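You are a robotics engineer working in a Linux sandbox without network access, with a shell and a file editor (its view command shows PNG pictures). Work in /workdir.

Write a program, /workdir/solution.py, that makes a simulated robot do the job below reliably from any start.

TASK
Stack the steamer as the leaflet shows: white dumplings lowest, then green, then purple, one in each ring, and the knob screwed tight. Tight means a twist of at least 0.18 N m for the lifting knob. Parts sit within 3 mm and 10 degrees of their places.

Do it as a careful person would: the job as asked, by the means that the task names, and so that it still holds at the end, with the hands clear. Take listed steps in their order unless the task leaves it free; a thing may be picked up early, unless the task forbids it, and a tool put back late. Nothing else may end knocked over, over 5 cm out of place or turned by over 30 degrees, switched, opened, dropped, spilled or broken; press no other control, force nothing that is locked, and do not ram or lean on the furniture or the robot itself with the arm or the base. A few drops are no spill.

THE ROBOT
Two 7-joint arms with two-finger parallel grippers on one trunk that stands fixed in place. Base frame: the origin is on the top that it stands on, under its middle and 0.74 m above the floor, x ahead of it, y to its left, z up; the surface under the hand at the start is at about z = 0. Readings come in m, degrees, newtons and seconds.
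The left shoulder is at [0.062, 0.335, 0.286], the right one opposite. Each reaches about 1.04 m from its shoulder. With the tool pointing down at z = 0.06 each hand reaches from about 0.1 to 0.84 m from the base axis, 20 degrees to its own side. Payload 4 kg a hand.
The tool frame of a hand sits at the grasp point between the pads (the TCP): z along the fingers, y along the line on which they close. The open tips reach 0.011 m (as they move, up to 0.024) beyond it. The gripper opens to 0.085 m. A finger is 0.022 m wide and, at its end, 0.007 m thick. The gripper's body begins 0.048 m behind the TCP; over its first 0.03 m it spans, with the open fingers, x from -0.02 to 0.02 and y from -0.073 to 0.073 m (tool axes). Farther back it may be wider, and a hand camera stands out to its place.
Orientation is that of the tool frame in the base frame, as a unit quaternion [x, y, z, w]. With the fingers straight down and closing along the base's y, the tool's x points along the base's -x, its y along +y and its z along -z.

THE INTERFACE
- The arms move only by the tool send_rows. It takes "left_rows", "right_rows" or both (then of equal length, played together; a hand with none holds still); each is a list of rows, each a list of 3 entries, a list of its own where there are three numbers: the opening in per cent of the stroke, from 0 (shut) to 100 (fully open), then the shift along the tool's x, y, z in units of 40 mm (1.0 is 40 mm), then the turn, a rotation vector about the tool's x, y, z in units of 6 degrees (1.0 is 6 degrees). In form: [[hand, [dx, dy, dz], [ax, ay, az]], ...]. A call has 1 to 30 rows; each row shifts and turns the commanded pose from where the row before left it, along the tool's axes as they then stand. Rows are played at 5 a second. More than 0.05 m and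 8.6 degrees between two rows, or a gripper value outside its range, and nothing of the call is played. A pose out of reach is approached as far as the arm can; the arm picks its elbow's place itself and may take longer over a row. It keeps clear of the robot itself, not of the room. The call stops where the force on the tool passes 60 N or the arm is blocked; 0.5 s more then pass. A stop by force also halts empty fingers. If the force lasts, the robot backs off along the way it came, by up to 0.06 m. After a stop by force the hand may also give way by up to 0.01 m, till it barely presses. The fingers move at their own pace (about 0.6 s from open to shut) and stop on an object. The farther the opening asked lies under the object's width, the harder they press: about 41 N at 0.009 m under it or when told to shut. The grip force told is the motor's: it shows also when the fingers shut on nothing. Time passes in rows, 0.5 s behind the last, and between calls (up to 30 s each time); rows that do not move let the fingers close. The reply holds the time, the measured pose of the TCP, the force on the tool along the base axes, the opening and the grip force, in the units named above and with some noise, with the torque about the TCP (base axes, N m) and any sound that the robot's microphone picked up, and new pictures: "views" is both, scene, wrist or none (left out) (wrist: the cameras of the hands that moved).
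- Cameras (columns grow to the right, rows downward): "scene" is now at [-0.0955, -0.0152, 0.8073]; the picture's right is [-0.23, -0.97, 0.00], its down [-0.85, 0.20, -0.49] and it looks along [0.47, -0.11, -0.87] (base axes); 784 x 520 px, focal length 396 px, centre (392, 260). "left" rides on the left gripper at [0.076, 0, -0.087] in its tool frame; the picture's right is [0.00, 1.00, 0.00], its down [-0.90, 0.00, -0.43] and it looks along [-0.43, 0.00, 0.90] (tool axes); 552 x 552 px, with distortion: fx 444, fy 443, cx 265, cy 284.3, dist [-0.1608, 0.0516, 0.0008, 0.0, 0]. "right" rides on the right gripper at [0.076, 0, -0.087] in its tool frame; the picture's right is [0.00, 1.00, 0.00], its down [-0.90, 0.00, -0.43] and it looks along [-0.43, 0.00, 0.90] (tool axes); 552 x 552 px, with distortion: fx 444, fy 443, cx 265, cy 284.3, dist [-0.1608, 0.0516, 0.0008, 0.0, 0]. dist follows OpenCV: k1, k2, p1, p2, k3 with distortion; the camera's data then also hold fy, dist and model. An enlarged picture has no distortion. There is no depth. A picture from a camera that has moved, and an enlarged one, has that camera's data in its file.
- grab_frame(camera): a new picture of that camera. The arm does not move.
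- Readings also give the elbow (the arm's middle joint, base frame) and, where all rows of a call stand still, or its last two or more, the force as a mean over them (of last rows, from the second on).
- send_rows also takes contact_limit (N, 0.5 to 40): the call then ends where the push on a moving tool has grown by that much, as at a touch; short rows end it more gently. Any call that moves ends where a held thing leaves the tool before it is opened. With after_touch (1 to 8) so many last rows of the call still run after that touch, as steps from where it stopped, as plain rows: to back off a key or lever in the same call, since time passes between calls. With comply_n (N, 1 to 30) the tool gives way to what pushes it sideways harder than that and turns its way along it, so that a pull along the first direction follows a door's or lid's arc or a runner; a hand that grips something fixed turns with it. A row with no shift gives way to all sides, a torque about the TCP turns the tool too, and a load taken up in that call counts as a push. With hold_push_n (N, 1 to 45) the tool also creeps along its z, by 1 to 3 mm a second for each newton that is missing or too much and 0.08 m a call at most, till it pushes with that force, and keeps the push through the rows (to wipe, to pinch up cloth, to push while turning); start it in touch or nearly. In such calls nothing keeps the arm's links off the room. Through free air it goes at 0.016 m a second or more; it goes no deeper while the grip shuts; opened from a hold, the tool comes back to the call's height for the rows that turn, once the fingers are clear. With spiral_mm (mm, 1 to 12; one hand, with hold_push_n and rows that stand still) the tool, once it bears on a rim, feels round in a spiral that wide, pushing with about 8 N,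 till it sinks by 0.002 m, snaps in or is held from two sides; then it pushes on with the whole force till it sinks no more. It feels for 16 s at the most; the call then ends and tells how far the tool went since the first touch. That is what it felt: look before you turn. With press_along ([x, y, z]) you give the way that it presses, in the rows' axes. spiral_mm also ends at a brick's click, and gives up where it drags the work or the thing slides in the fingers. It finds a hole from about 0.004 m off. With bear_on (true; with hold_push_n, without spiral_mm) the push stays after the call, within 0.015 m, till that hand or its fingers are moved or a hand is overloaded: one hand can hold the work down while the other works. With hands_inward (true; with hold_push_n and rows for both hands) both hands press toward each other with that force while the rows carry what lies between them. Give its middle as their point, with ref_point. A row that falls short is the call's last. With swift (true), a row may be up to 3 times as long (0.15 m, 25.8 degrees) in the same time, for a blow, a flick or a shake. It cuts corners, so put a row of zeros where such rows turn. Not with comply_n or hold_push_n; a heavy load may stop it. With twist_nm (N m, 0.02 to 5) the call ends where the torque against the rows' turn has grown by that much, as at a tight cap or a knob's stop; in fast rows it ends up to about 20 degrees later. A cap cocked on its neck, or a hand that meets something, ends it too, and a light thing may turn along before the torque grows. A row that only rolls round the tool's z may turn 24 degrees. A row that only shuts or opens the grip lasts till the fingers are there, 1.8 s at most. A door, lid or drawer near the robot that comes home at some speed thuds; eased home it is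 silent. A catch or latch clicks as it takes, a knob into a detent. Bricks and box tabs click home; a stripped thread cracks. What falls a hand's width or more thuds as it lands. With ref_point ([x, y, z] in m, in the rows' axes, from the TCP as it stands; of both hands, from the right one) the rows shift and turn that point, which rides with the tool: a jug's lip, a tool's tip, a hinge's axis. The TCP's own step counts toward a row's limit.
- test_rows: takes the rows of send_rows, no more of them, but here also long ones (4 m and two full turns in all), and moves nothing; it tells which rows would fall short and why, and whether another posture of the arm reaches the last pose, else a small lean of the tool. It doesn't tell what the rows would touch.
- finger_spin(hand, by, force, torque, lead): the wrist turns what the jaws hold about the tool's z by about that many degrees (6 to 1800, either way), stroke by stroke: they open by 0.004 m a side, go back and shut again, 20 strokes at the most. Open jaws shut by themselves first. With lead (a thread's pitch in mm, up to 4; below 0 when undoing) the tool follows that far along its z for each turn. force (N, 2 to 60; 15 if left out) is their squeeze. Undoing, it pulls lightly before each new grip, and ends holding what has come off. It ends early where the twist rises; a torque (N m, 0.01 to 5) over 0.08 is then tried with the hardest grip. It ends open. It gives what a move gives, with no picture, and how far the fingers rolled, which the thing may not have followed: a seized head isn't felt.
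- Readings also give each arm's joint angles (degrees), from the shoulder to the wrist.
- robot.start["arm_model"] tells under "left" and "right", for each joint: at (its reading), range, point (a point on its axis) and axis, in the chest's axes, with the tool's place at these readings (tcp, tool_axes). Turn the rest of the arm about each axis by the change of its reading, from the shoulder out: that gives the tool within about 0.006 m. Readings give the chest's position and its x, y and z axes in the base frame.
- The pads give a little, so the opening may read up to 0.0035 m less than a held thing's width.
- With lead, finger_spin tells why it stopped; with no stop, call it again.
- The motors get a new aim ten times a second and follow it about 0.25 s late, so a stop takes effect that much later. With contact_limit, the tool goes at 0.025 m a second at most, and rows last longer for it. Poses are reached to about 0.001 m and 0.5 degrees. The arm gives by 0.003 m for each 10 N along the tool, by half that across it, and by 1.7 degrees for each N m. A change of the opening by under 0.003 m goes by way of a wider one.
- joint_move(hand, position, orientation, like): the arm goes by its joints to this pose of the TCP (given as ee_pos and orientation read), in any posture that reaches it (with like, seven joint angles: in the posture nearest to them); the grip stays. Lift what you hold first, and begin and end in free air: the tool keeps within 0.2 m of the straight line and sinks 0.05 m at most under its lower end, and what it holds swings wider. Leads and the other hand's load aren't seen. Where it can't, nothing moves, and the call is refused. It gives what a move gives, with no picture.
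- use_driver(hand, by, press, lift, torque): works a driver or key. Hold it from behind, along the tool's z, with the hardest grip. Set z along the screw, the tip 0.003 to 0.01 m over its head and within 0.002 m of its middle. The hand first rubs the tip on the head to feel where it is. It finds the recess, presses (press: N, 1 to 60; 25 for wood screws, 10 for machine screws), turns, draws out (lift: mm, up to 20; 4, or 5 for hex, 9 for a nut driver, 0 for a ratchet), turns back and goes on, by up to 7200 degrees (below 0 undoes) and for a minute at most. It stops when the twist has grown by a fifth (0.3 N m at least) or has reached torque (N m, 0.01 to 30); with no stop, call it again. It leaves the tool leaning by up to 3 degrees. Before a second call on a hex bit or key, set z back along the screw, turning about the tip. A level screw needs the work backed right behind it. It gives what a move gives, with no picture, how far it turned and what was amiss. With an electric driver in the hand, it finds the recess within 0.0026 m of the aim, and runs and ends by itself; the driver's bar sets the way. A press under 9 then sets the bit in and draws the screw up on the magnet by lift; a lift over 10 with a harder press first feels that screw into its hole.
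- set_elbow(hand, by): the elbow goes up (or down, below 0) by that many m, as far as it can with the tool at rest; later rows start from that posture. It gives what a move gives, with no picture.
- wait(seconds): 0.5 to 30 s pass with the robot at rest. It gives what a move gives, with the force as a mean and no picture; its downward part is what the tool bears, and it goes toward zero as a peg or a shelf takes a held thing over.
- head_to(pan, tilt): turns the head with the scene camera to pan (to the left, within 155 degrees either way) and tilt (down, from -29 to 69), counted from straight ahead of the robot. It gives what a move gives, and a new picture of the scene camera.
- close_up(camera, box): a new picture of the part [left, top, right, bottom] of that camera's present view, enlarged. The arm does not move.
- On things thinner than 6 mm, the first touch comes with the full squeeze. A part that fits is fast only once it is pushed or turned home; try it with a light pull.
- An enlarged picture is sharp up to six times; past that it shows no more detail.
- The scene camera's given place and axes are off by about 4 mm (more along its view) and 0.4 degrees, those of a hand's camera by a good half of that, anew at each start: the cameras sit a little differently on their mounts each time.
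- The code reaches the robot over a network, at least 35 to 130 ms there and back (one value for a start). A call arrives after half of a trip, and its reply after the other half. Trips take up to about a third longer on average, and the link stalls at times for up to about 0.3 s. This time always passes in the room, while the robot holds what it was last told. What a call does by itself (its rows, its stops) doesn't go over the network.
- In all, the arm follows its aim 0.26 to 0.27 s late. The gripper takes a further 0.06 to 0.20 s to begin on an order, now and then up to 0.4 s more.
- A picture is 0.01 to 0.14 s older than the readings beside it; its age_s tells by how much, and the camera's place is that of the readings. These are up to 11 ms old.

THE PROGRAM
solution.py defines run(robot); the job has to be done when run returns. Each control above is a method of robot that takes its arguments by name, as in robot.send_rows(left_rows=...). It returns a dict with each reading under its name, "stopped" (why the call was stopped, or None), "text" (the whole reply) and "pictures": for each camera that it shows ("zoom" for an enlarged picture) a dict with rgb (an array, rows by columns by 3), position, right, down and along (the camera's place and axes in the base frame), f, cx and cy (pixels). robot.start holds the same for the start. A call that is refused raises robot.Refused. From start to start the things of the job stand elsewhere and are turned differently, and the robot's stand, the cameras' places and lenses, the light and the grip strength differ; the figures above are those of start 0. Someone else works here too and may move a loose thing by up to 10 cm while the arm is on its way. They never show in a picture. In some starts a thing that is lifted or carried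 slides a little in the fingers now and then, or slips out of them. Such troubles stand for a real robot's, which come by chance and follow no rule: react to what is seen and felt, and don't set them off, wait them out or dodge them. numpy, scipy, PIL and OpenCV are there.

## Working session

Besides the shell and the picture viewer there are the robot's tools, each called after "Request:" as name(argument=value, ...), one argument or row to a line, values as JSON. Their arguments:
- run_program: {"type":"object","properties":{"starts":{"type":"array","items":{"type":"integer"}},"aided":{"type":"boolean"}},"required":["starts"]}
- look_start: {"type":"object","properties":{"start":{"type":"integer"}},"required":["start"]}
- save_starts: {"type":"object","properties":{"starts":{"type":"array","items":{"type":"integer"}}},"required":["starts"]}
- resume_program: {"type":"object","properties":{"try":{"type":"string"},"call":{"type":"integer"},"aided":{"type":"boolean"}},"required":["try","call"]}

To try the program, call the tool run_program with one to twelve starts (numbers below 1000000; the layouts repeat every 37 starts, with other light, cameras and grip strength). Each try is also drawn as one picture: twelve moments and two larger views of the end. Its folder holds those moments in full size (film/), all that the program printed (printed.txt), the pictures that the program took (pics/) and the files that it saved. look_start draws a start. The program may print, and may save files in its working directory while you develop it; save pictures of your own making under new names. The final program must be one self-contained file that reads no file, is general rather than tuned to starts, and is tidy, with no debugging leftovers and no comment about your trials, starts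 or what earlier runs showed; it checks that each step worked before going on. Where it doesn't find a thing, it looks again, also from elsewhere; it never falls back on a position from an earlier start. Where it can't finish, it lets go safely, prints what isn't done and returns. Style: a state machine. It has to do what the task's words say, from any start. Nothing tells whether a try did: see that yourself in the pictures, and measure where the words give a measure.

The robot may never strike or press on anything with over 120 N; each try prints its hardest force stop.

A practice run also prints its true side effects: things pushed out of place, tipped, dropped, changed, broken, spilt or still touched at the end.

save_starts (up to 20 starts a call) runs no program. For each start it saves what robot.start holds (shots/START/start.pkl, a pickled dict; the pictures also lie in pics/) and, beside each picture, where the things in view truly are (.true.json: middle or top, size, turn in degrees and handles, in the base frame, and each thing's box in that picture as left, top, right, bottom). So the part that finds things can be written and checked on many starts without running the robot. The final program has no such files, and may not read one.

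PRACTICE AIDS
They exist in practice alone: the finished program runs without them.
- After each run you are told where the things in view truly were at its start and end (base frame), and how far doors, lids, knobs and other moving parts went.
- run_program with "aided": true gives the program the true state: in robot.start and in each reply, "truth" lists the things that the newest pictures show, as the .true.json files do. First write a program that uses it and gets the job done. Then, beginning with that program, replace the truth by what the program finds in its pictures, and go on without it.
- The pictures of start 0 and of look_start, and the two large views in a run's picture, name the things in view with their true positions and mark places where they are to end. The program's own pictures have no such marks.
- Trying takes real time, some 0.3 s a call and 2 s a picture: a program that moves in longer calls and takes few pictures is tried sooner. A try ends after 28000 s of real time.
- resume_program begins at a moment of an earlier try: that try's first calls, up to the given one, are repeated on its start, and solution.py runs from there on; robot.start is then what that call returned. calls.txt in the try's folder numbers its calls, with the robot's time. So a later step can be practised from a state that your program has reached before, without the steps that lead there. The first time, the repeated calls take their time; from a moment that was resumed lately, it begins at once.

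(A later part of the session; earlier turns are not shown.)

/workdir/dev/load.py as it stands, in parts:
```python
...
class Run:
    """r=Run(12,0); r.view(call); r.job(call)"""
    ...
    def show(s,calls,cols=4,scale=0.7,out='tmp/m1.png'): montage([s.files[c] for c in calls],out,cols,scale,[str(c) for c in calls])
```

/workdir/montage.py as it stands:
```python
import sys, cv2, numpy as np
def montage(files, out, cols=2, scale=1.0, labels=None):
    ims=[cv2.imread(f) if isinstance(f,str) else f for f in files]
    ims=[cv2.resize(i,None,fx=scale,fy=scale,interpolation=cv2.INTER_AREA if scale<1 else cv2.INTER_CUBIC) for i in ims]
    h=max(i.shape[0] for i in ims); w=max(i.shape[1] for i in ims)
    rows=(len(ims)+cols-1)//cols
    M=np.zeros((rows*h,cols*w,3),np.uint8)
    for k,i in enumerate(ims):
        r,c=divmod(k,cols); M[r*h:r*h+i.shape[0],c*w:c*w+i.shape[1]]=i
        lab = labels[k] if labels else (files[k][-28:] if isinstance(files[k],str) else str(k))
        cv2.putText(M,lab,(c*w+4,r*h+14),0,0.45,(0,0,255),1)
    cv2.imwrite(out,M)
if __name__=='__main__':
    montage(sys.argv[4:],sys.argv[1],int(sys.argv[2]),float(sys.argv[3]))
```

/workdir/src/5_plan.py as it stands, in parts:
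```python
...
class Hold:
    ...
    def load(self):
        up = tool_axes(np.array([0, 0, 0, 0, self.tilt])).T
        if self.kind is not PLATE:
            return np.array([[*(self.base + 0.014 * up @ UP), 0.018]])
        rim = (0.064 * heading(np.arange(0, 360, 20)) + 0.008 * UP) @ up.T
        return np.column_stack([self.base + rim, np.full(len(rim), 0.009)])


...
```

```bash
cd /workdir && sed -n 330,700p src/8_job.py; cat dev/hooks.py dev/load.py build.py notable.py
```

```text
    def choose(self):
        """Settle which part comes next, and which hand fetches it in what way."""
        bench = self.bench
        if not bench.steps_left():
            return State.FINISH
        if bench.top_plate and not all(hand.calibrated for hand in self.body.hands):
            return State.CALIBRATE
        kind = self.step[0]
        things = sorted(bench.of_kind(kind), key=lambda thing: apart(thing.at, bench.stand.at))
        if not things:
            return State.SEARCH
        self.attempt(f"put on the next {kind.name}", 12)
        picks = []
        for aside, thing, hand, start in ((aside, thing, hand, start) for aside in (False, True) for thing in things
                                          for hand in self.ready_hands(thing.at) for start in self.starts(hand)):
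            if any(pick.cost < GOOD_COST + ASIDE_COST * aside for pick in picks):
                break
            picks += self.plan_pick(hand, thing, start, aside)
        if not picks:
            raise CannotFinish(f"found no clear way to a {kind.name}")
        self.pick = min(picks, key=lambda pick: pick.cost)
        return State.APPROACH

    def plan_pick(self, hand, thing, start, aside):
        """The best way (as a list of one, or of none) to grip a part so that it can also be delivered."""
        kind = thing.kind
        azimuths = thing.yaw + np.add.outer(np.arange(45, 360, 90), (-12, 0, 12)).ravel() if kind is PLATE else AZIMUTHS
        tilts = (0, -20, 20, -40, 45) if aside else kind.tilts
        grips = np.vstack([usual_hold(kind, tilt).poses(thing.at, azimuths) for tilt in tilts])
        extra = 0.02 * np.abs(grips[:, 4] - tilts[0])
        if kind is PLATE:
            extra += 0.05 * np.abs(wrap(grips[:, 3] - thing.yaw - 45, 90))
        extra += self.refusals(grips)
        from_rest, joints, pose = start
        planner = self.planner(hand, without=thing)
        best = []
        for route in planner.routes(joints, pose, hover_over(grips), (0.0, TRAVEL_HEIGHT), kind.gap,
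                                    lambda hovers: descent(kind, hovers), extra=extra, keep=8):
            if best and best[0].cost < route.cost + 2:
                break
            grip = route.legs[-1][-1]
            hold = usual_hold(kind, grip[4], grip[3] - thing.yaw)
            carry = self.plan_carry(planner, route.joints, grip, hold, aside)
            cost = route.cost + REST_COST * from_rest + ASIDE_COST * aside + (carry.cost if carry else np.inf)
            if cost < (best[0].cost if best else np.inf):
                best = [Pick(cost, hand, thing, route, from_rest, aside)]
        return best

    def plan_carry(self, planner, joints, pose, hold, aside):
        """The best route for a held part to just over its place, or None."""
        bench, kind = self.bench, hold.kind
        lift = pose[2] - hold.place(pose)[2]
        extra, stop_short = 0.0, 0.03
        if aside:
            spots = bench.free_spots(kind)
            if not len(spots):
                return None
            ends = np.vstack([hold.poses(spot, AZIMUTHS[::2]) for spot in spots])
            extra = np.repeat(0.4 * np.arange(len(spots)), len(AZIMUTHS[::2]))
            heights = (0.06, OVER_ROD)
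        elif kind in DUMPLINGS:
            sways = np.array([-36, -18, 0, 18, 36])
            rings = bench.free_rings()
            ends = np.vstack([hold.poses(ring, bearing(ring - bench.stand.at) + sways) for ring in rings])
            extra = np.tile(0.01 * np.abs(sways), len(rings))
            heights = (rings[0, 2] + 0.055, OVER_ROD)
        else:
            quarters = np.arange(0, 360, 90)
            azimuths = {PLATE: bench.stand.yaw + hold.turn + quarters, KNOB: AZIMUTHS,
                        SLEEVE: bench.stand.yaw + np.add.outer(quarters, (30, 45, 60)).ravel()}[kind]
            seat = ROD_TOP if kind is KNOB else seat_height(*self.step)
            ends = hold.poses(bench.stand.at + seat * UP, azimuths)
            heights, stop_short = (OVER_ROD,), OVER_ROD - seat

        def then(goals):
            places = shifted(goals, -stop_short * UP)
            parts = bench.obstacles(rod=aside or kind in DUMPLINGS)
            return [Leg(straight(goals, places, 5), kind.width, True, parts=parts),
                    Leg(straight(places, withdrawal(places), 3), kind.gap, True, parts=parts)]

        routes = planner.routes(joints, pose, shifted(ends, stop_short * UP), lift + np.array(heights),
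                                kind.width, then, hold.load(), extra + self.refusals(ends))
        return routes[0] if routes else None

    def refusals(self, poses):
        """The added cost of poses like those that did not work out."""
        return sum((10.0 * ((apart(poses, pose) < 0.03) & (np.abs(wrap(poses[:, 3] - pose[3])) < 20)
                            & (np.abs(poses[:, 4] - pose[4]) < 5)) for pose in self.refused), 0.0)

    def sight(self, thing):
        """Look at a part with the picking hand, and say whether it is there and what is round it."""
        bench = self.bench
        on_stack = apart(thing.at, bench.stand.at) < PLATE.radius
        view = self.body.look(self.hand, bench.blinds(stack=not on_stack))
        if on_stack:
            thing.at, fit, _ = fit_outline(view, thing.kind, thing.at, span=0.005)
            return fit > 0.25
        shown = bench.take_in(view, thing.at, 0.16)
        if thing.kind is not PLATE:
            return thing in shown
        fit = find_plate(view, thing.at, 0.03) or find_plate(view, thing.at, 0.11)
        if fit and bench.room.floor(fit.at) != thing.at[2]:
            fit = find_plate(view, np.array([*fit.at[:2], bench.room.floor(fit.at)]), 0.01)
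        if fit:
            thing.at, thing.yaw = fit.at, thing.yaw + wrap(fit.yaw - thing.yaw, 90)
        return fit is not None

    def still_there(self, thing):
        """Whether a part is seen about where it was thought to be.  One that is not seen is struck off."""
        at, yaw = thing.at, thing.yaw
        if self.sight(thing):
            return apart(thing.at, at) < 0.006 and abs(thing.yaw - yaw) < 6
        self.hint = at
        self.bench.loose = [other for other in self.bench.loose if other is not thing]
        return False

    def approach(self):
        """Bring the open hand over the part."""
        pick, hand = self.pick, self.hand
        self.set_out(hand, pick.from_rest, pick.thing.kind.gap)
        if not hand.in_reach(*pick.route.legs):
            self.refused.append(pick.route.legs[-1][-1])
            return State.CHOOSE
        hand.move(*pick.route.legs[:3])
        return State.GRASP if self.still_there(pick.thing) else State.CHOOSE

    def grasp(self):
        """Look once more from close by, go down round the part and shut the fingers on it."""
        hand, thing = self.hand, self.pick.thing
        kind, (azimuth, tilt) = thing.kind, self.pick.route.legs[-1][-1, 3:]
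        usual = usual_hold(kind, tilt)
        hand.move(shifted(usual.poses(thing.at, azimuth), 0.03 * UP), speed=0.12)
        if not self.still_there(thing):
            return State.CHOOSE
        grip = usual.poses(thing.at, azimuth)
        above = shifted(grip, 0.03 * UP)
        parts = self.bench.obstacles(without=thing)
        way = straight(above, grip, 3)
        if parts.gap(placed_spheres(hand_spheres(kind.gap), way[:, :3], tool_axes(way))[None])[0] < -0.001:
            return State.CHOOSE
        hand.settle(above)
        met = hand.move(grip, speed=0.025, touch=5) and hand.pose[2] - grip[2] > 0.002
        if met or abs(hand.grip(kind.squeeze) - kind.width) > 0.0035:
            hand.grip(kind.gap)
            hand.move(above, speed=0.08)
            self.refused += [grip] if met else []
            return State.CHOOSE
        position, axes = hand.frame
        self.hold = Hold(kind, (thing.at - position) @ axes * [1, 0, 1], hand.pose[4], hand.pose[3] - thing.yaw)
        self.bench.loose.remove(thing)
        return State.CARRY

    def check_hold(self):
        if self.hand.reading("opening") < self.hold.kind.width - 0.0035:
            raise Slipped

    def carry(self):
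        """Lift the part and take it to just over its place, or to a free spot if there is no way there."""
        hand, pick = self.hand, self.pick
        self.attempt("carry a part to its place", 15)
        route = self.plan_carry(self.planner(hand), hand.joints, hand.pose, self.hold, pick.aside)
        if route is None:
            if pick.aside:
                raise CannotFinish(f"found no clear way with the {self.hold.kind.name}")
            pick.aside = True
            return State.CARRY
        self.goal = route.legs[3][-1]
        if not hand.in_reach(*route.legs):
            self.refused.append(self.goal)
            return State.CARRY
        hand.move(route.legs[0], speed=0.12)
        self.check_hold()
        hand.move(*route.legs[1:3])
        self.check_hold()
        if pick.aside:
            return State.PUT_ASIDE
        return {PLATE: State.THREAD_ON, SLEEVE: State.THREAD_ON, KNOB: State.SCREW_ON}.get(
            self.hold.kind, State.SET_IN_RING)

    # -- putting a part in its place

    def let_go(self):
        hand, kind = self.hand, self.hold.kind
        self.hold = None
        hand.grip(kind.gap)
        hand.move(withdrawal(hand.pose), speed=0.12)

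    def put_aside(self):
        """Stand the part on the table, to be gripped anew."""
        hand, hold = self.hand, self.hold
        hand.feel_down(self.goal, 3, beyond=0.006)
        place = hold.place(hand.pose)
        self.bench.loose.append(Thing(hold.kind, np.array([*place[:2], self.bench.floor(place)]),
                                      hand.pose[3] - hold.turn))
        self.let_go()
        return State.CHOOSE if self.pick.aside else State.INSPECT

    def set_in_ring(self):
        """Find the ring once more and stand the dumpling in it."""
        hand, hold, bench = self.hand, self.hold, self.bench
        view, before = self.body.look(hand), bench.top_plate.at
        fit = find_plate(view, before, 0.015, least=14) or find_plate(view, before, 0.11, least=18)
        if fit:
            bench.top_plate_seen(fit)
        if apart(bench.top_plate.at, before) > 0.006:
            return State.CARRY
        ring = min(bench.free_rings(), key=lambda ring: apart(ring, hold.place(self.goal)))
        goal = hold.poses(ring, self.goal[3])
        hand.settle(shifted(goal, 0.02 * UP))
        hand.feel_down(goal, 2.5, beyond=0.002)
        self.let_go()
        return State.INSPECT

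    def see_held_plate(self):
        """Correct the hold by the held plate's steam holes."""
        hand, hold = self.hand, self.hold
        view, pose = self.body.look(hand), hand.pose
        leans = [tuple(np.radians(lean) * heading(pose[3] + 90)[:2]) for lean in (0, -6, 6, -12, 12)]
        fit = find_plate(view, hold.place(pose), 0.012, free=True, leans=leans, least=16)
        if fit:
            position, axes = hand.frame
            ahead = np.degrees(np.arcsin(fit.axes[:, 2] @ heading(pose[3])))
            self.hold = Hold(PLATE, (fit.at - position) @ axes, pose[4] + ahead,
                             hold.turn + wrap(pose[3] - fit.yaw - hold.turn, 90))
        return fit is not None

    def thread_on(self):
        """Lower a plate or a sleeve down the rod by feel."""
        hand, stand, kind = self.hand, self.bench.stand, self.hold.kind
        azimuth, seat = self.goal[3], seat_height(*self.step)
        if kind is PLATE:
            self.see_held_plate()
            azimuth += wrap(stand.yaw + self.hold.turn - azimuth, 90)
        offsets = [np.zeros(3), *(0.0025 * heading(azimuth + np.array([0, 180, 90, 270])))]
        for offset in offsets:
            goal = self.hold.poses(stand.at + offset + seat * UP, azimuth)
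            hand.settle(shifted(goal, (ROD_TOP + 0.012 - seat) * UP))
            over = hand.feel_down(shifted(goal, (ROD_TOP - 0.004 - seat) * UP), 4, beyond=0.002)
            if over is None:
                break
            hand.move(shifted(hand.pose, 0.008 * UP), speed=0.05)
        else:
            return self.try_again()
        for twist in (0, 0, 4, -4, 8, -8):
            goal = self.hold.poses(stand.at + seat * UP, azimuth + twist)
            hand.move(at_height(goal, hand.pose[2] + 0.001), speed=0.03)
            over = hand.feel_down(goal, 7, beyond=0.005)
            if over is None:
                break
            if over < (0.003 if twist == 0 else 0.012):
                self.let_go()
                return State.INSPECT
        return self.try_again()

    def try_again(self):
        """Lift the part off the rod and set it down, so that both can be measured anew."""
        hand = self.hand
        hand.move(shifted(hand.pose, (OVER_ROD - self.hold.place(hand.pose)[2]) * UP), speed=0.05)
        self.pick.aside = True
        return State.CARRY

    def screw_on(self):
        """Set the knob on the thread, spin it down and tighten it."""
        hand, hold, stand = self.hand, self.hold, self.bench.stand
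        goal = hold.poses(stand.at + ROD_TOP * UP, self.goal[3])
        hand.settle(shifted(goal, 0.012 * UP), within=0.0004)
        if hand.feel_down(goal, 3, beyond=0.008) is None:
            return self.try_again()
        for _ in range(6):
            reply = self.body.call("finger_spin", hand=hand.name, by=1440, lead=THREAD_PITCH_MM,
                                   torque=TIGHT_NM, force=20)
            if reply["stopped"]:
                break
        hand.aim_at(*hand.frame)
        self.bench.stacked.append(Thing(KNOB, stand.at + seat_height(KNOB, 3) * UP))
        self.let_go()
        return State.CHOOSE

    # -- checking

    def inspect(self):
        """Look down on the stack and list what is truly on its top tier."""
        bench = self.bench
        self.attempt("make out the stack", 12)
        view, hand = self.look_down_on_rod()
        if bench.steps_left() and self.step[0] is PLATE:
            seat = bench.stand.at + seat_height(*self.step) * UP
            fit = find_plate(view, seat, 0.015, free=True, least=50)
            if fit and abs(fit.at[2] - seat[2]) < 0.003 and fit.lean < 4:
                bench.stacked.append(Thing(PLATE, seat, fit.yaw))
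        if bench.top_plate is None:
            return State.MEASURE_ROD
        before = bench.top_plate.at
        fit = find_plate(view, before, 0.015, least=12) or find_plate(view, before, 0.11, least=14)
        if fit is None:
            return State.INSPECT
        bench.top_plate_seen(fit)
        if apart(fit.at, view.position) > 0.02:
            return State.INSPECT
        bench.read_top_tier(view, fit)
        return State.CHOOSE

    def recover(self):
        """After a slip or a stop: go on with what is still held, or else look at the stack."""
        self.attempt(f"go on after this: {self.reason}", 6)
        if self.bench is None or self.bench.stand not in self.measured:
            return State.FIND_STAND if self.bench else State.LOOK_ROUND
        if self.hold is not None:
            if abs(self.hand.reading("opening") - self.hold.kind.width) < 0.0035:
                return State.CARRY
            self.hint = self.hold.place(self.hand.pose)
            self.let_go()
        elif self.pick is not None:
            self.refused.append(self.pick.route.legs[-1][-1])
        return State.INSPECT

    def give_up(self):
        """Set down what is held, and end."""
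        print(f"Stopped: {self.reason}.")
        if self.hold is not None:
            hand, hold, self.hold = self.hand, self.hold, None
            with suppress(Slipped, Hindered, self.body.robot.Refused):
                route = self.plan_carry(self.planner(hand), hand.joints, hand.pose, hold, aside=True)
                if route:
                    hand.move(*route.legs[:3])
                hand.feel_down(shifted(hand.pose, -hold.place(hand.pose)[2] * UP), 3)
            with suppress(Slipped, Hindered, self.body.robot.Refused):
                hand.grip(hold.kind.gap)
                hand.move(withdrawal(hand.pose), speed=0.12)
        return State.FINISH

    def finish(self):
        """Take the hands away and say how far the job got."""
        left = self.bench.steps_left() if self.bench else STEPS
        for hand in self.body.hands if self.bench else ():
            with suppress(Slipped, Hindered, self.body.robot.Refused):
                self.park(hand)
        if left:
            print("Not done: " + ", ".join(kind.name for kind, _ in left) + ".")
        else:
            print("The steamer is stacked and its knob is tight.")


def run(robot):
    Job(robot).run()


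# ======== development only
import time as _time, traceback as _tb, pickle as _pk, io as _io, base64 as _b64, zlib as _zl
np.set_printoptions(precision=4,suppress=True,linewidth=200)
_N=[0]; _JOB=[None]; _PICS=[]
def _truth(body,at,n=1):
    T=getattr(body,'truth',None) or []
    T=sorted(T,key=lambda t:np.hypot(t['centre'][0]-at[0],t['centre'][1]-at[1])+abs(t['centre'][2]-at[2])*0.3)
    return [(t['name'][:8],t['centre'],t['yaw'],t['tilt']) for t in T[:n]]
_call=Body.call
def _dcall(self,control,**a):
    _N[0]+=1
    try: r=_call(self,control,**a)
    except Exception as e:
        print('   !',_N[0],control,'raised',repr(e)[:200]); raise
    if r.get('truth'): self.truth=r['truth']
    if r.get('pictures'): _PICS.append((_N[0],next(iter(r['pictures'])),r.get('truth'),self.spheres()))
    h=a.get('hand') or ('left' if 'left_rows' in a else 'right')
    if control=='test_rows' and 'fall short' in r['text']: print('   T',_N[0],r['text'][:260].replace('\n',' '))
    elif control in('finger_spin',) or r.get('stopped') or 'out of reach' in r['text'] or r.get('sound') or r.get('sounds') or (control=='send_rows' and ('contact_limit' in a or 'twist_nm' in a or 'hold_push_n' in a)):
        print('   c',_N[0],control,h,r.get(h+'_ee_pos'),'F',r.get(h+'_ft_force'),'M',r.get(h+'_moment'),'op',r.get(h+'_opening'),r.get(h+'_finger_force'),(r.get('stopped') or '').replace('the force on the tool changed by as much as was asked','TOUCH')[:70].split(';')[0],{k:v for k,v in r.items() if not k.startswith(('left','right','chest','head','clock','text','pictures','stopped','truth'))}, 'OUT' if 'out of reach' in r['text'] else '')
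    return r
Body.call=_dcall
def _wrap_state(name):
    f=getattr(Job,name)
    def g(self):
        _JOB[0]=self
        t=_time.process_time(); n=_N[0]
        try:
            _pk.dump(_dump(self),open(f'state_{n:04d}.pkl','wb')) if name in('choose','screw_on','recover','carry','inspect','search') else None
        except Exception as e: print('dump failed',repr(e))
        print(f"[{self.body.readings.get('clock',0):6.1f}] #{n} {name}",self.reason if name=='recover' else '')
        r=f(self)
        dt=_time.process_time()-t
        if name=='choose' and r is State.APPROACH:
            p=self.pick; print('    pick',p.hand.name,p.thing.kind.name,p.thing.at,'grip',p.route.legs[-1][-1,3:],'cost %.1f'%p.cost,'rest' if p.from_rest else '','ASIDE' if p.aside else '','cpu %.1f'%dt)
        elif dt>2: print('    cpu %.1f'%dt)
        if name in('find_stand','take_stock','search') and self.bench.stand is not None:
            print('    stand',self.bench.stand.at,round(self.bench.stand.yaw,1),{k.name[:6]:len(self.bench.of_kind(k)) for k in (PLATE,*SMALL)})
        if name=='take_stock':
            r_=self.bench.room; print('    mount',self.body.mounts['scene'],'room',round(r_.back,3),round(r_.left,3),round(r_.right,3),r_.leaflet.centre,len(r_.trays))
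        if name=='calibrate': print('    mounts',self.body.mounts['left'],self.body.mounts['right'])
        if name=='measure_rod': print('    stand',self.bench.stand.at,round(self.bench.stand.yaw,1),_truth(self.body,self.bench.stand.at+0.09*UP))
        if name=='inspect' and self.bench.top_plate:
            b=self.bench; print('    stacked',len(b.stacked),'stand',b.stand.at,round(b.stand.yaw,1),'offs',[round(1000*float(apart(b.rings(),t.at).min()),1) for t in b.top_dumplings()],'loose on it',[(t.kind.name,round(1000*float(apart(b.rings(),t.at).min()),1)) for t in b.loose if apart(t.at,b.stand.at)<0.072])
        return r
    setattr(Job,name,g)
for _s in State: _wrap_state(_s.name.lower())
_sight=Job.sight
def _dsight(self,thing):
    a=thing.at; r=_sight(self,thing); print('    sight',_N[0],r,thing.at,'d',(thing.at-a)[:2]*1000,*_truth(self.body,thing.at+0.015*UP)); return r
Job.sight=_dsight
_shp=Job.see_held_plate
def _dshp(self):
    a=self.hold; r=_shp(self); b=self.hold; print('    held',_N[0],r,(b.base-a.base)*1000,'tilt %.1f turn %.1f'%(b.tilt-a.tilt,b.turn-a.turn)); return r
Job.see_held_plate=_dshp
_fd=Hand.feel_down
def _dfd(self,pose,force,beyond=0.003):
    r=_fd(self,pose,force,beyond); print('    felt',None if r is None else round(r*1000,1),'off',(self.pose-pose)[:2]*1000); return r
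Hand.feel_down=_dfd
_KINDS={k.name:k for k in (STAND,PLATE,*SMALL)}
def _plain(v):
    if isinstance(v,Kind): return ('K',v.name)
    if isinstance(v,(Thing,Box,Room,Hold,Route)): return ('O',type(v).__name__,{k:_plain(x) for k,x in vars(v).items()})
    if isinstance(v,list): return [_plain(x) for x in v]
    return v
def _obj(v):
    if isinstance(v,tuple) and len(v)>1 and isinstance(v[0],str) and v[0]=='K': return _KINDS[v[1]]
    if isinstance(v,tuple) and len(v)>1 and isinstance(v[0],str) and v[0]=='O': return globals()[v[1]](**{k:_obj(x) for k,x in v[2].items()})
    if isinstance(v,list): return [_obj(x) for x in v]
    return v
def _dump(j):
    b=j.bench; p=j.pick
    return dict(bench={k:_plain(v) for k,v in vars(b).items()},mounts=j.body.mounts,tints=j.body.tints,hold=_plain(j.hold),goal=j.goal,hint=j.hint,refused=j.refused,
        pick=p and (p.cost,p.hand.name,_plain(p.thing),_plain(p.route),p.from_rest,p.aside),
        hands=[{k:v for k,v in vars(h).items() if k not in('body','arm')} for h in j.body.hands],
        start={k:v for k,v in j.body.robot.start.items() if k in('arm_model','chest position','chest axes')},
        readings={k:v for k,v in j.body.readings.items() if k!='pictures'})
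def _restore(j,d):
    j.bench=Bench(None); vars(j.bench).update({k:_obj(v) for k,v in d['bench'].items()})
    j.body.mounts,j.body.tints,j.hold,j.goal,j.hint,j.refused=d['mounts'],d['tints'],_obj(d['hold']),d['goal'],d['hint'],d['refused']
    for h,v in zip(j.body.hands,d['hands']): vars(h).update(v)
    p=d['pick']
    if p: j.pick=Pick(p[0],j.body.hands[HANDS.index(p[1])],_obj(p[2]),_obj(p[3]),p[4],p[5])
    j.measured={j.bench.stand}
_RESUME=None
def run(robot):
    try:
        if _RESUME:
            d=_pk.loads(_zl.decompress(_b64.b64decode(_RESUME[1])))
            for k,v in d['start'].items(): robot.start.setdefault(k,v)
            for k,v in d['readings'].items(): robot.start.setdefault(k,v)
            _N[0]=_RESUME[2]
            j=_JOB[0]=Job(robot); _restore(j,d); j.run(State[_RESUME[0].upper()])
        else: Job(robot).run()
    except Exception: print(_tb.format_exc())
    _pk.dump(_PICS,open('pics.pkl','wb'))
    j=_JOB[0]; print(' '*1500); print('END stacked',len(j.bench.stacked),'clock',j.body.readings.get('clock'),j.reason)
import glob,json,pickle,time,sys,os
for _f in sorted(glob.glob('/workdir/src/*.py')): exec(compile(open(_f).read(),_f,'exec'))
np.set_printoptions(precision=4,suppress=True,linewidth=200)
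def load(path):
    p=json.load(open(path[:-4]+'.json'))
    p={k:(np.array(v,float) if isinstance(v,list) else v) for k,v in p.items()}
    p['rgb']=cv2.imread(path)[...,::-1].copy(); return p
def draw(view,pts,im=None,col=(0,255,255),k=1):
    if im is None: im=cv2.resize(view.picture['rgb'][...,::-1].copy(),None,fx=k,fy=k,interpolation=cv2.INTER_CUBIC)
    for u,v in (view.project(np.asarray(pts)).reshape(-1,2)+0.5)*k-0.5: cv2.circle(im,(int(round(u)),int(round(v))),1,col,-1)
    return im
sys.path.insert(0,'/workdir')
from montage import montage
_h=open('/workdir/dev/hooks.py').read(); exec(_h[_h.index('_KINDS='):_h.index('_RESUME=None')])
class Fake:
    class Refused(Exception): pass
    def __init__(s,st): s.start=st
class Run:
    """r=Run(12,0); r.view(call); r.job(call)"""
    def __init__(s,n,start):
        s.d=f'/workdir/runs/{n:03d}_start{start}'
        calls=[l.split() for l in open(s.d+'/calls.txt') if l[0].isdigit()]
        s.calls=[int(c[0]) for c in calls if c[-1] in('grab_frame','close_up','head_to')]
        files=sorted(f for f in glob.glob(s.d+'/pics/*.png') if '/000_' not in f)
        s.calls=s.calls[-len(files):] if files else []
        s.files=dict(zip(s.calls,files)); s.states=sorted(int(f[-8:-4]) for f in glob.glob(s.d+'/state_*.pkl'))
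        s.meta={p[0]:p for p in pickle.load(open(s.d+'/pics.pkl','rb'))} if os.path.exists(s.d+'/pics.pkl') else {}
    def job(s,call):
        n=max([k for k in s.states if k<=call],default=s.states[0]); d=pickle.load(open(f'{s.d}/state_{n:04d}.pkl','rb'))
        j=Job(Fake({**d['start'],**d['readings']})); _restore(j,d); return j
    def camera(s,call):
        k=s.calls.index(call)
        while 'zoom' in s.files[s.calls[k]]: k-=1
        return s.files[s.calls[k]][:-4].split('_')[-1]
    def view(s,call,blinds=False):
        j=s.job(call); c=s.camera(call); pic=load(s.files[call])
        if call in s.meta: rb=s.meta[call][3]
        else: rb=()
        return View(pic,j.body.mounts[c],j.body.tints[c],rb,j.bench.blinds() if blinds else ())
    def truth(s,call): return s.meta[call][2]
    def show(s,calls,cols=4,scale=0.7,out='tmp/m1.png'): montage([s.files[c] for c in calls],out,cols,scale,[str(c) for c in calls])
"""python build.py [dev [statefile statename [extra.py]]]"""
import sys,glob,base64,zlib,re
s=''.join(open(f).read() for f in sorted(glob.glob('/workdir/src/*.py')))
if len(sys.argv)>1:
    h=open('/workdir/dev/hooks.py').read()
    if len(sys.argv)>3:
        n=int(re.search(r'state_(\d+)',sys.argv[2]).group(1))
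        h=h.replace('_RESUME=None','_RESUME=%r'%((sys.argv[3],base64.b64encode(zlib.compress(open(sys.argv[2],'rb').read())).decode(),n),))
    s+=h
    for f in sys.argv[4:] if len(sys.argv)>3 else sys.argv[2:]: s+='\n'+open(f).read()
compile(s,'solution.py','exec'); open('/workdir/solution.py','w').write(s); print(len(s.split('\n')),'lines')
import sys,re,glob
import numpy as np
for d in sys.argv[1:]:
  for f in sorted(glob.glob(f'/workdir/runs/{int(d):03d}_*/printed.txt' if d.isdigit() else d+'/printed.txt')):
    print('==',f.split('/')[-2]); last=''; pick=''; felt=[]
    for l in open(f):
        l=l.rstrip(); s=l.strip()
        if not s: continue
        if s.startswith('['): last=s
        if s.startswith('pick'): pick=' '.join(s.split()[1:3])
        show=False
        if s.startswith('['): show=any(w in s for w in ('recover','search','give_up','put_aside'))
        elif s.startswith('sight'):
            m=re.search(r' d \[([^\]]*)\]',s); show='False' in s or np.hypot(*map(float,m.group(1).split()))>6
        elif s.startswith('felt'): 
            v=s.split()[1]; show=(v!='None' and abs(float(v))>1.6) or (v=='None' and 'set_in' in last)
        elif s.startswith('stacked'): show='loose on it []' not in s or max([0]+eval(re.search(r'offs (\[[^\]]*\])',s).group(1)))>1.9
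        elif s.startswith('c '): show=('stopped in' in s and 'TOUCH' not in s) or 'OUT' in s or 'sound' in s or 'finger_spin' in s or ('TOUCH' in s and 'grasp' in last) or 'joint_move' in s
        elif s.startswith('held'): 
            m=re.search(r'\[([^\]]*)\]',s); show='False' in s or np.linalg.norm(list(map(float,m.group(1).split())))>1.5
        elif s.startswith('pick'): show='ASIDE' in s or float(re.search(r'cost (\S+)',s).group(1))>10
        elif s.startswith(('mount','cpu')): show=False
        elif s.startswith('stand'): show='take_stock' in last and not s.endswith("3, 'white ': 4, 'green ': 4, 'purple': 4, 'sleeve': 3, 'knob': 1}") or 'search' in last
        else: show=True
        if show: print('  ',('' if s.startswith('[') else last.split(']')[-1].strip()+' '+pick+' |'),re.sub(r' +',' ',s)[:200])
```

```bash
cd /workdir && tail -40 runs/014_start12/printed.txt | cut -c1-420; tail -30 runs/014_start12/calls.txt; ls runs; ls dev tmp | head -80
```

```text
   c 390 send_rows right [0.339, 0.0329, 0.1617] F [-0.1, -0.2, -0.5] M [0.01, -0.02, -0.04] op 0.0387 19.0  {} 
   c 391 send_rows right [0.3387, 0.0333, 0.1566] F [-1.4, 0.8, 1.6] M [-0.01, 0.0, 0.02] op 0.0387 19.2 stopped in row 7 (right hand): TOUCH {} 
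    felt 0.5 off [0.2609 0.4945]
[ 584.5] #393 inspect 
    stacked 17 stand [ 0.3438 -0.0155  0.    ] 4.7 offs [2.1, 0.8, 0.9, 1.8] loose on it []
[ 586.7] #395 choose 
    pick right sleeve [0.1719 0.1594 0.    ] grip [165.  50.] cost 4.7   cpu 0.5
[ 586.7] #395 approach 
    sight 398 True [0.1721 0.158  0.    ] d [ 0.1939 -1.4188] ('white du', [0.341, 0.03, 0.046], -56.0, 0)
[ 591.1] #398 grasp 
    sight 400 True [0.1716 0.1583 0.    ] d [-0.4869  0.2692] ('white du', [0.341, 0.03, 0.046], -56.0, 0)
   c 402 send_rows right [0.1828, 0.1555, 0.0356] F [0.2, -0.3, -0.5] M [0.01, 0.01, -0.02] op 0.0385 0.0  {} 
[ 597.1] #403 carry 
[ 602.0] #406 thread_on 
   c 408 send_rows right [0.3523, -0.0223, 0.2223] F [-0.4, -0.3, -1.0] M [0.03, -0.03, -0.02] op 0.0214 33.9  {} 
   c 409 send_rows right [0.3524, -0.0222, 0.2147] F [0.4, 0.6, 0.5] M [-0.03, 0.02, -0.03] op 0.0214 34.3  {} 
    felt None off [0.0545 0.571 ]
   c 411 send_rows right [0.3528, -0.0228, 0.182] F [0.4, -0.4, -0.7] M [-0.01, 0.05, 0.01] op 0.0214 34.8  {} 
   c 412 send_rows right [0.3528, -0.0226, 0.1767] F [-0.1, 0.1, 0.8] M [-0.02, 0.03, 0.01] op 0.0214 35.3 stopped in row 9 (right hand): TOUCH {} 
    felt -0.1 off [0.4545 0.171 ]
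[ 614.3] #414 inspect 
    stacked 18 stand [ 0.3438 -0.0155  0.    ] 4.7 offs [2.0, 0.8, 0.8, 1.9] loose on it []
[ 616.1] #416 choose 
    pick right knob [0.237  0.1922 0.004 ] grip [90.  0.] cost 1.9   cpu 0.4
[ 616.1] #416 approach 
    sight 419 True [0.2357 0.1896 0.004 ] d [-1.3574 -2.5849] ('white du', [0.341, 0.03, 0.046], -56.0, 0)
[ 620.3] #419 grasp 
    sight 421 True [0.236  0.1898 0.004 ] d [0.3297 0.1954] ('white du', [0.341, 0.03, 0.046], -56.0, 0)
   c 423 send_rows right [0.2364, 0.19, 0.0328] F [0.2, -0.2, -0.4] M [0.02, 0.0, 0.01] op 0.0523 0.1  {} 
[ 630.6] #424 carry 
[ 635.4] #427 screw_on 
   c 432 send_rows right [0.3442, -0.0153, 0.2199] F [0.2, 0.5, -0.5] M [0.0, 0.0, -0.02] op 0.0367 34.8  {} 
   c 433 send_rows right [0.3442, -0.0149, 0.2185] F [0.0, -0.3, 0.1] M [-0.01, 0.03, 0.03] op 0.0367 34.9 stopped in row 4 (right hand): TOUCH {} 
    felt 3.6 off [0.5822 0.2946]
   c 434 finger_spin right [0.3442, -0.0148, 0.2262] F [-0.3, -0.1, -0.3] M [-0.01, 0.0, 0.02] op 0.0 27.5 the grip shut on nothing {'fingers rolled': 220.0, 'strokes': 2} 
[ 666.4] #436 choose 
[ 666.4] #436 finish 
The steamer is stacked and its knob is tight.
                                                                                                                                                                                                                                                                                                                                                                                                                                    
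END stacked 19 clock 672.1 
409 606.2 s send_rows
410 607.0 s send_rows
411 609.3 s send_rows
412 611.6 s send_rows
413 612.9 s send_rows
414 614.3 s send_rows
415 616.1 s send_rows
416 616.1 s grab_frame
417 616.7 s test_rows
418 620.3 s send_rows
419 620.4 s grab_frame
420 621.8 s send_rows
421 621.9 s grab_frame
422 622.8 s send_rows
423 625.0 s send_rows
424 630.6 s send_rows
425 630.8 s test_rows
426 633.4 s send_rows
427 635.4 s send_rows
428 636.5 s send_rows
429 637.2 s send_rows
430 638.0 s send_rows
431 638.9 s send_rows
432 640.1 s send_rows
433 641.5 s send_rows
434 663.6 s finger_spin
435 665.0 s send_rows
436 666.4 s send_rows
437 670.1 s send_rows
438 672.1 s joint_move
002_start0
003_start0
004_start12
005_start12
006_start12
007_start12
008_start7
009_start10
009_start12
009_start14
010_start0
011_start0
012_start0
012_start12
013_start0
014_start0
014_start12
014_start3
014_start5
dev:
e1.py
e2.py
e3.py
e4.py
e5.py
e6.py
e7.py
e8.py
hooks.py
kin0.py
lib0.py
load.py
sub.py
util.py
x1.py

tmp:
col.py
ed.py
ed1.py
m1.png
m2.png
o1.txt
t.py
t1.py
t2.py
t3.py
t4.py
t5.py
```

```bash
cd /workdir && grep -l -i "spin" dev/*.py runs/*/printed.txt; grep -h -i -B6 -A12 "spin" runs/00[4-9]*/printed.txt | cut -c1-600 | head -120; python - <<'E'
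import json
t=json.load(open('/workdir/shots/12/pics/000_scene.true.json'))
t=t if isinstance(t,list) else t.get('things',t)
for x in t:
    if 'knob' in str(x) or 'stand' in str(x): print(x)
E
```

```text
dev/e7.py
dev/e8.py
dev/hooks.py
runs/014_start12/printed.txt
{'name': 'steamer stand', 'centre': [0.344, -0.016, 0.093], 'size': [0.148, 0.148, 0.186], 'yaw': -85.0, 'tilt': 0, 'foot_top_z': [0.0, 0.186], 'box': [372, 237, 429, 304]}
```

```bash
cd /workdir && python - <<'E'
exec(open('dev/load.py').read())
r=Run(14,12)
print(r.calls[-8:])
r.show([419,421],2,1.0)
E
ls runs/014_start12 | grep -v state_; ls runs/014_start12/film
```

```text
[381, 388, 395, 398, 400, 416, 419, 421]
calls.txt
film
film.png
pics
pics.pkl
printed.txt
solution.py
00_0s.png
01_18s.png
02_52s.png
03_76s.png
04_121s.png
05_154s.png
06_225s.png
07_279s.png
08_388s.png
09_484s.png
10_631s.png
11_672s.png
```

View /workdir/tmp/m1.png

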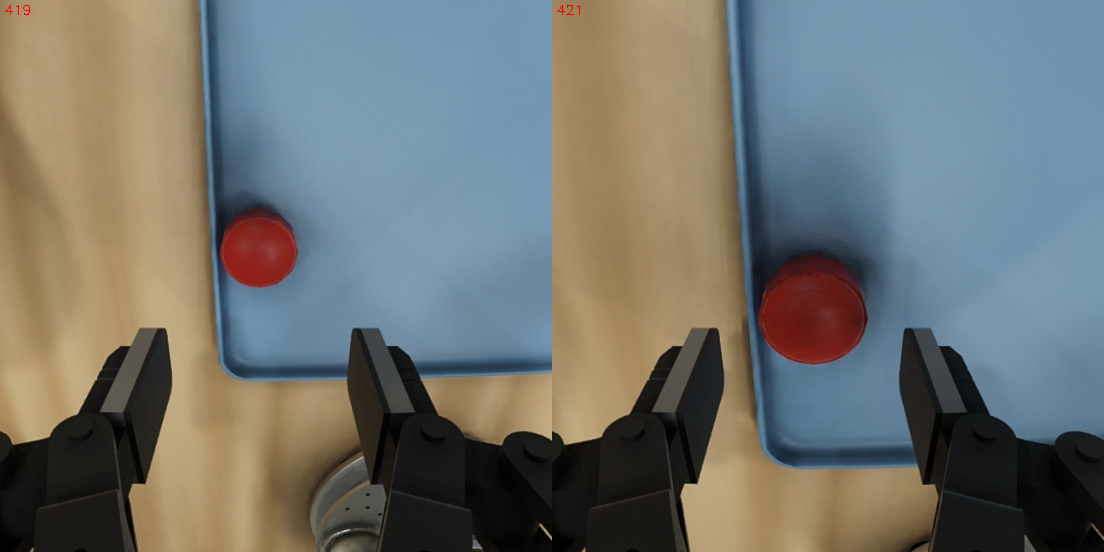

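```bash
cd /workdir && cat dev/e7.py dev/e8.py; ls runs/00[5-7]*/ | head -60; cat runs/007_start12/printed.txt | cut -c1-500 | tail -30
```

```text
def ray(p,uv):
    uv=np.atleast_2d(np.array(uv,float))
    K=np.array([[p['f'],0,p['cx']],[0,p.get('fy',p['f']),p['cy']],[0,0,1]])
    n=cv2.undistortPoints(uv[:,None],K,np.array(p.get('dist',np.zeros(5)),float))[:,0]
    return n[:,:1]*p['right']+n[:,1:]*p['down']+p['along']
def red(p,z):
    c=p['rgb'].astype(float)+4; m=(np.log(c[...,0]/c[...,1])>0.75).astype('u1')
    n,l,st,ce=cv2.connectedComponentsWithStats(m); i=1+np.argmax(st[1:,4]); r=ray(p,ce[i])[0]
    return np.array(p['position'])+r*(z-p['position'][2])/r[2]
def run(robot):
    b=Bot(robot); up=np.array([0,0,1.]); h='left'
    k=red(robot.start['pictures']['scene'],0.012); print('knob',k)
    st=np.array([t for t in robot.start['truth'] if 'stand' in t['name']][0]['centre'])
    R=hand_R(-40,0); p0=np.array([0.3,0.1,0.25])
    jmove(b,h,p0,R)
    for i in range(10):
        d=[(1,0,0),(0,1,0),(-1,0,0),(0,-1,0),(0,0,0)][i%5]
        r=b.take(robot.send_rows(left_rows=[[100,list(d),[0,0,0]]])); p,Q=b.pose(h)
        print('drift',d,(R.T@(p-p0))*1000,np.degrees(Rot.from_matrix(R.T@Q).as_rotvec()))
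    for d in (0.5,0.5,1,1,-2,0,0):
        r=b.take(robot.send_rows(left_rows=[[100,[d/40,0,0],[0,0,0]]])); p,Q=b.pose(h)
        print('tiny',d,(R.T@(p-p0))*1000,np.degrees(Rot.from_matrix(R.T@Q).as_rotvec()))
    for rows in ([[100,[0,0,2],[0,0,0]]],[[100,[0,0,2],[0,0,0]],[100,[25,0,0],[0,0,0]]],[[100,[-7.8,-0.5,4],[0,0,0]]]):
        r=robot.test_rows(left_rows=rows); print('TEST',{k:v for k,v in r.items() if k!='pictures'})
    p,Q=view_pose(k,-40,25.5,0.2); r=b.go(h,[(p,Q)],views='wrist'); k=red(r['pictures'][h],0.015); print('knob',k)
    zoom_at(b,h,r['pictures'][h],k,60)
    p,Q=view_pose(k,-75,80,0.22); r=b.go(h,[(p+0.05*up,Q),(p,Q)],views='wrist'); zoom_at(b,h,r['pictures'][h],k,60)
    g=np.array([k[0],k[1],0.0265]); b.grip[h]=60
    b.go(h,[(g+0.12*up,R),(g+0.05*up,R)],views='wrist')
    b.go(h,[(g,R)],step=0.01,contact_limit=6); b.setgrip(h,0,views='wrist')
    r=b.go(h,[(g+0.23*up,R)],views='wrist'); pic=r['pictures'][h]
    T=np.array([st[0],st[1],0.186+0.0265])
    r=b.go(h,[(T+0.03*up,R)],views='both'); b.go(h,[(T+0.01*up,R)],step=0.01)
    pp,QQ=view_pose(T-0.025*up,60,100,0.25); jmove(b,'right',pp,QQ); pic=b.frame('right'); zoom_at(b,'right',pic,T-0.025*up,50)
    b.go(h,[(T-0.008*up,R)],step=0.001,contact_limit=3); zoom_at(b,'right',pic,T-0.025*up,50)
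    for i in range(4):
        r=b.take(robot.finger_spin(hand=h,by=1080,lead=1,torque=0.25,force=20)); b.show(h); zoom_at(b,'right',pic,T-0.025*up,50)
        if i==0: print(list(r.keys()))
    b.save(); print('.'*1500)
def run(robot):
    b=Bot(robot); up=np.array([0,0,1.]); h='left'; b.grip[h]=0
    import pickle
    print([k for k in robot.start])
    R=hand_R(-40,0); T=np.array([0.334,-0.107,0.186+0.0265])
    pp,QQ=view_pose(T-0.022*up,95,95,0.2); print(pp)
    b.go('right',[(pp+0.05*up,hand_R(140,40)),(pp,QQ)],views='wrist'); pic=b.frame('right'); zoom_at(b,'right',pic,T-0.022*up,70)
    b.go(h,[(T-0.008*up,R)],step=0.001,contact_limit=3); zoom_at(b,'right',pic,T-0.022*up,70)
    for i in range(4):
        r=b.take(robot.finger_spin(hand=h,by=1440,lead=1,torque=0.25,force=20)); b.show(h); zoom_at(b,'right',pic,T-0.022*up,70)
        if i==0: print(list(r.keys()))
    b.save(); print('.'*1500)
runs/005_start12/:
calls.txt
film
film.png
log.pkl
pics
printed.txt
solution.py

runs/006_start12/:
calls.txt
film
film.png
log.pkl
pics
printed.txt
solution.py

runs/007_start12/:
calls.txt
film
film.png
log.pkl
pics
printed.txt
solution.py
     ["left joints allow a turn about the tool's z of: [140.0, -320.0]"]
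25 40.3 left [ 0.351  -0.0078  0.0735] err [-0.2728 -0.4673 -0.3534] [ 0.0694 -0.0025 -0.0548] q [6.1, 53.2, -20.5, 101.4, -39.0, 53.0, 139.7] F [-1.9, -3.3, 1.0] M [-0.1, 0.01, 0.03] op 0.0201 35.0 stop None
     ["left joints allow a turn about the tool's z of: [130.0, -340.0]"]
26 41.3 left [ 0.352  -0.0071  0.0733]  q [6.0, 53.3, -20.5, 101.3, -38.9, 53.1, 139.7] F [0.2, 0.1, -0.5] M [0.01, -0.02, -0.02] op 0.0304 0.1 stop None
     ["left joints allow a turn about the tool's z of: [130.0, -340.0]"]
27 45.9 left [0.398  0.2988 0.3498] err [-2.  -1.2 -0.2] [-0.0484  0.1039  0.3107] q [-7.0, 4.5, -13.1, 94.1, 1.0, 81.7, 123.5] F [-1.1, 0.4, -0.4] M [0.03, -0.01, 0.0] op 0.0304 0.1 stop None
     ["left joints allow a turn about the tool's z of: [50.0, -300.0]"]
28 49.9 right [ 0.4862 -0.3067  0.1014] err [-0.1483  0.2815 -1.0383] [0.1905 0.02   0.1573] q [-4.8, 33.5, 5.2, 105.6, -25.3, 48.0, -57.4] F [0.2, 0.5, 0.9] M [0.02, 0.03, 0.02] op 0.0554 0.2 stop None
     ["right joints allow a turn about the tool's z of: [150.0, -320.0]"]
29 53.3 right [ 0.4861 -0.3072  0.0328] err [-0.2483 -0.2185  0.3617] [-0.2264  0.116  -0.073 ] q [-6.1, 41.4, 2.9, 108.1, -28.7, 38.1, -52.8] F [-0.6, 0.0, 0.5] M [-0.01, 0.02, -0.02] op 0.0554 0.1 stop None
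     ["right joints allow a turn about the tool's z of: [150.0, -310.0]"]
30 54.5 right [ 0.486  -0.3072  0.0328]  q [-6.1, 41.4, 2.9, 108.1, -28.7, 38.1, -52.8] F [-0.1, 0.8, 0.8] M [0.02, 0.03, -0.01] op 0.0392 0.1 stop None
     ["right joints allow a turn about the tool's z of: [150.0, -310.0]"]
31 55.9 right [ 0.486  -0.3072  0.0328]  q [-6.1, 41.4, 3.0, 108.1, -28.7, 38.1, -52.8] F [1.2, 0.6, -0.3] M [-0.01, 0.01, -0.03] op 0.038 9.4 stop None
     ["right joints allow a turn about the tool's z of: [150.0, -310.0]"]
32 56.9 right [ 0.486  -0.3072  0.0329]  q [-6.1, 41.4, 3.0, 108.0, -28.7, 38.2, -52.8] F [0.1, -0.5, -0.1] M [0.0, 0.01, 0.03] op 0.038 26.2 stop None
     ["right joints allow a turn about the tool's z of: [150.0, -310.0]"]
33 59.3 right [ 0.3481 -0.0667  0.1067] err [-0.2575 -0.8935 -0.7383] [-0.2194 -0.0443 -0.0955] q [31.9, 24.5, 1.0, 122.6, -30.9, 29.4, -89.4] F [0.1, 0.8, 0.0] M [-0.04, 0.0, 0.01] op 0.038 26.5 stop None
     ["right joints allow a turn about the tool's z of: [120.0, -360.0]"]
34 60.1 right [ 0.3488 -0.0664  0.0705] err [ 0.4425 -0.5935  1.0617] [ 0.0353 -0.1022 -0.1849] q [28.5, 29.9, -3.1, 124.4, -35.5, 22.3, -83.6] F [-0.7, -0.4, -0.9] M [0.03, -0.03, -0.01] op 0.038 26.7 stop None
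     ["right joints allow a turn about the tool's z of: [120.0, -360.0]"]
35 60.9 right [ 0.3486 -0.0657  0.069 ] err [ 0.2425  0.1065 -0.4383] [ 0.0322 -0.032   0.4789] q [28.5, 30.2, -3.3, 124.3, -35.4, 22.3, -83.4] F [0.2, -0.8, -0.1] M [0.05, 0.04, 0.0] op 0.038 26.1 stop None
     ["right joints allow a turn about the tool's z of: [120.0, -360.0]"]
36 62.5 right [ 0.3476 -0.0657  0.0544] err [-0.7575  0.1065 -0.0383] [-0.0484 -0.0256 -0.1732] q [27.2, 32.4, -5.3, 125.1, -37.3, 19.1, -81.7] F [0.8, -1.0, -0.1] M [0.01, 0.01, 0.0] op 0.038 26.4 stop None
     ["right joints allow a turn about the tool's z of: [120.0, -360.0]"]
37 63.5 right [ 0.3483 -0.0649  0.0546]  q [27.4, 32.4, -5.1, 124.9, -37.2, 19.2, -81.8] F [0.1, -1.1, 0.5] M [-0.01, 0.0, 0.0] op 0.0489 0.1 stop None
     ["right joints allow a turn about the tool's z of: [120.0, -360.0]"]
38 64.5 right [ 0.3485 -0.0661  0.1176] err [ 0.1425 -0.2935  0.1617] [ 0.0353 -0.1022 -0.1849] q [33.1, 23.0, 2.7, 122.0, -30.5, 31.4, -90.1] F [-0.7, 0.0, 0.4] M [-0.02, 0.03, -0.02] op 0.0491 0.1 stop None
     ["right joints allow a turn about the tool's z of: [120.0, -360.0]"]
[{'name': 'steamer stand', 'centre': [0.344, -0.016, 0.093], 'size': [0.148, 0.148, 0.186], 'yaw': -85.0, 'tilt': 0, 'foot_top_z': [0.0, 0.186]}, {'name': 'steaming plate', 'centre': [0.466, 0.362, 0.013], 'size': [0.144, 0.144, 0.017], 'yaw': -70.0, 'tilt': 0, 'foot_top_z': [0.004, 0.021]}, {'name': 'white dumpling', 'centre': [0.178, -0.147, 0.015], 'size': [0.04, 0.04, 0.03], 'yaw': -92.0, 'tilt': 0, 'foot_top_z': [0.0, 0.03]}, {'name': 'white dumpling', 'centre': [0.411, -0.145, 0.019], 'siz
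```

```bash
cd /workdir && grep -l "rolled" runs/*/printed.txt; for f in $(grep -l "rolled" runs/*/printed.txt | grep -v 014); do echo == $f; cut -c1-700 $f | grep -v "^\.\.\." | tail -40; done; python - <<'E'
import re
for s in (12,0):
    L=[l.split() for l in open(f'/workdir/runs/014_start{s}/calls.txt') if l[0].isdigit()]
    t={int(l[0]):float(l[1]) for l in L}
    print([round(t[int(m)]-t[int(m)-1],1) for m in re.findall(r'#(\d+) carry',open(f'/workdir/runs/014_start{s}/printed.txt').read())])
E
```

```text
runs/011_start0/printed.txt
runs/014_start12/printed.txt
== runs/011_start0/printed.txt
['stopped', 'text', 'clock', 'left_ee_pos', 'left_orientation', 'left_ft_force', 'left_moment', 'left_opening', 'left_finger_force', 'left_joint angles', 'left_elbow', 'right_ee_pos', 'right_orientation', 'right_ft_force', 'right_moment', 'right_opening', 'right_finger_force', 'right_joint angles', 'right_elbow', 'chest position', 'chest axes', 'head pan, tilt', 'taken', 'pictures', 'arm_model']
[ 0.3422 -0.2006  0.1925]
1 41.8 right [ 0.3448 -0.2421  0.2495] err [  2.6131 -41.5239  56.9792] [-53.0622 -31.7173  44.3868] q [41.7, 36.6, 70.3, 101.7, -35.5, 103.8, -175.6] F [0.5, 0.2, -0.4] M [0.02, 0.04, 0.0] op 0.0854 0.1 stop None
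     ['right hand out of reach, approached as far as the arm can: row 8 (row 8: the arm would meet the other arm; short by 0.005 m and 1.0 degrees)', "right joints allow a turn about the tool's z of: [0.0, -360.0]"]
4 45.4 left [ 0.3346 -0.1069  0.2118] err [0.6 0.1 7.3] [0.0783 0.2152 0.2686] q [27.3, 45.8, -60.3, 78.5, 39.4, 78.0, -48.0] F [0.6, -0.2, -0.8] M [-0.01, -0.01, -0.02] op 0.035 40.5 stop stopped in row 14 (left hand): the force on the tool changed by as much as was asked; the commanded pose now lies on the row's line, as far along as the tool got
     ["left joints allow a turn about the tool's z of: [240.0, -160.0]", "stopped in row 14 (left hand): the force on the tool changed by as much as was asked; the commanded pose now lies on the row's line, as far along as the tool got"]
6 110.5 left [ 0.3329 -0.1065  0.21  ]  q [25.7, 47.8, -65.4, 79.8, 43.9, 79.0, 168.7] F [-0.2, 0.0, 0.2] M [0.0, 0.0, -0.01] op 0.0525 0.0 stop None
     ['fingers rolled: 940.0', 'strokes: 6']
['stopped', 'text', 'clock', 'left_ee_pos', 'left_orientation', 'left_ft_force', 'left_mean force', 'left_moment', 'left_opening', 'left_finger_force', 'left_joint angles', 'left_elbow', 'right_ee_pos', 'right_orientation', 'right_ft_force', 'right_mean force', 'right_moment', 'right_opening', 'right_finger_force', 'right_joint angles', 'right_elbow', 'chest position', 'chest axes', 'head pan, tilt', 'fingers rolled', 'strokes', 'pictures']
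8 172.0 left [ 0.3336 -0.1085  0.2081]  q [26.6, 46.7, -62.5, 79.6, 41.9, 77.7, 170.2] F [-0.6, -0.1, 0.4] M [0.0, 0.02, -0.01] op 0.0502 0.0 stop None
     ['fingers rolled: 720.0', 'strokes: 5']
10 233.8 left [ 0.3349 -0.1102  0.207 ]  q [26.4, 46.8, -62.1, 79.3, 41.0, 77.1, 171.5] F [-0.5, 0.6, 0.1] M [-0.03, 0.02, -0.03] op 0.0502 0.0 stop None
     ['fingers rolled: 720.0', 'strokes: 5']
12 255.7 left [ 0.3346 -0.1107  0.2069]  q [45.7, 34.3, -20.3, 80.2, 11.9, 66.8, 21.6] F [-0.6, 0.3, -0.1] M [0.0, 0.01, 0.02] op 0.0502 0.0 stop the twist at the wrist rose to the torque asked for
     ['fingers rolled: 2.0', 'strokes: 2', 'stopped: the twist at the wrist rose to the torque asked for']
[1.2, 5.6, 1.0, 1.2, 1.0, 1.2, 1.2, 1.0, 1.0, 1.2, 1.2, 1.2, 1.2, 1.2, 1.1, 1.2, 1.0, 1.2, 5.6]
[1.1, 1.3, 1.3, 1.4, 1.0, 1.1, 1.1, 1.5, 1.1, 1.5, 1.1, 1.0, 1.3, 1.1, 1.1, 1.1, 1.8]
```

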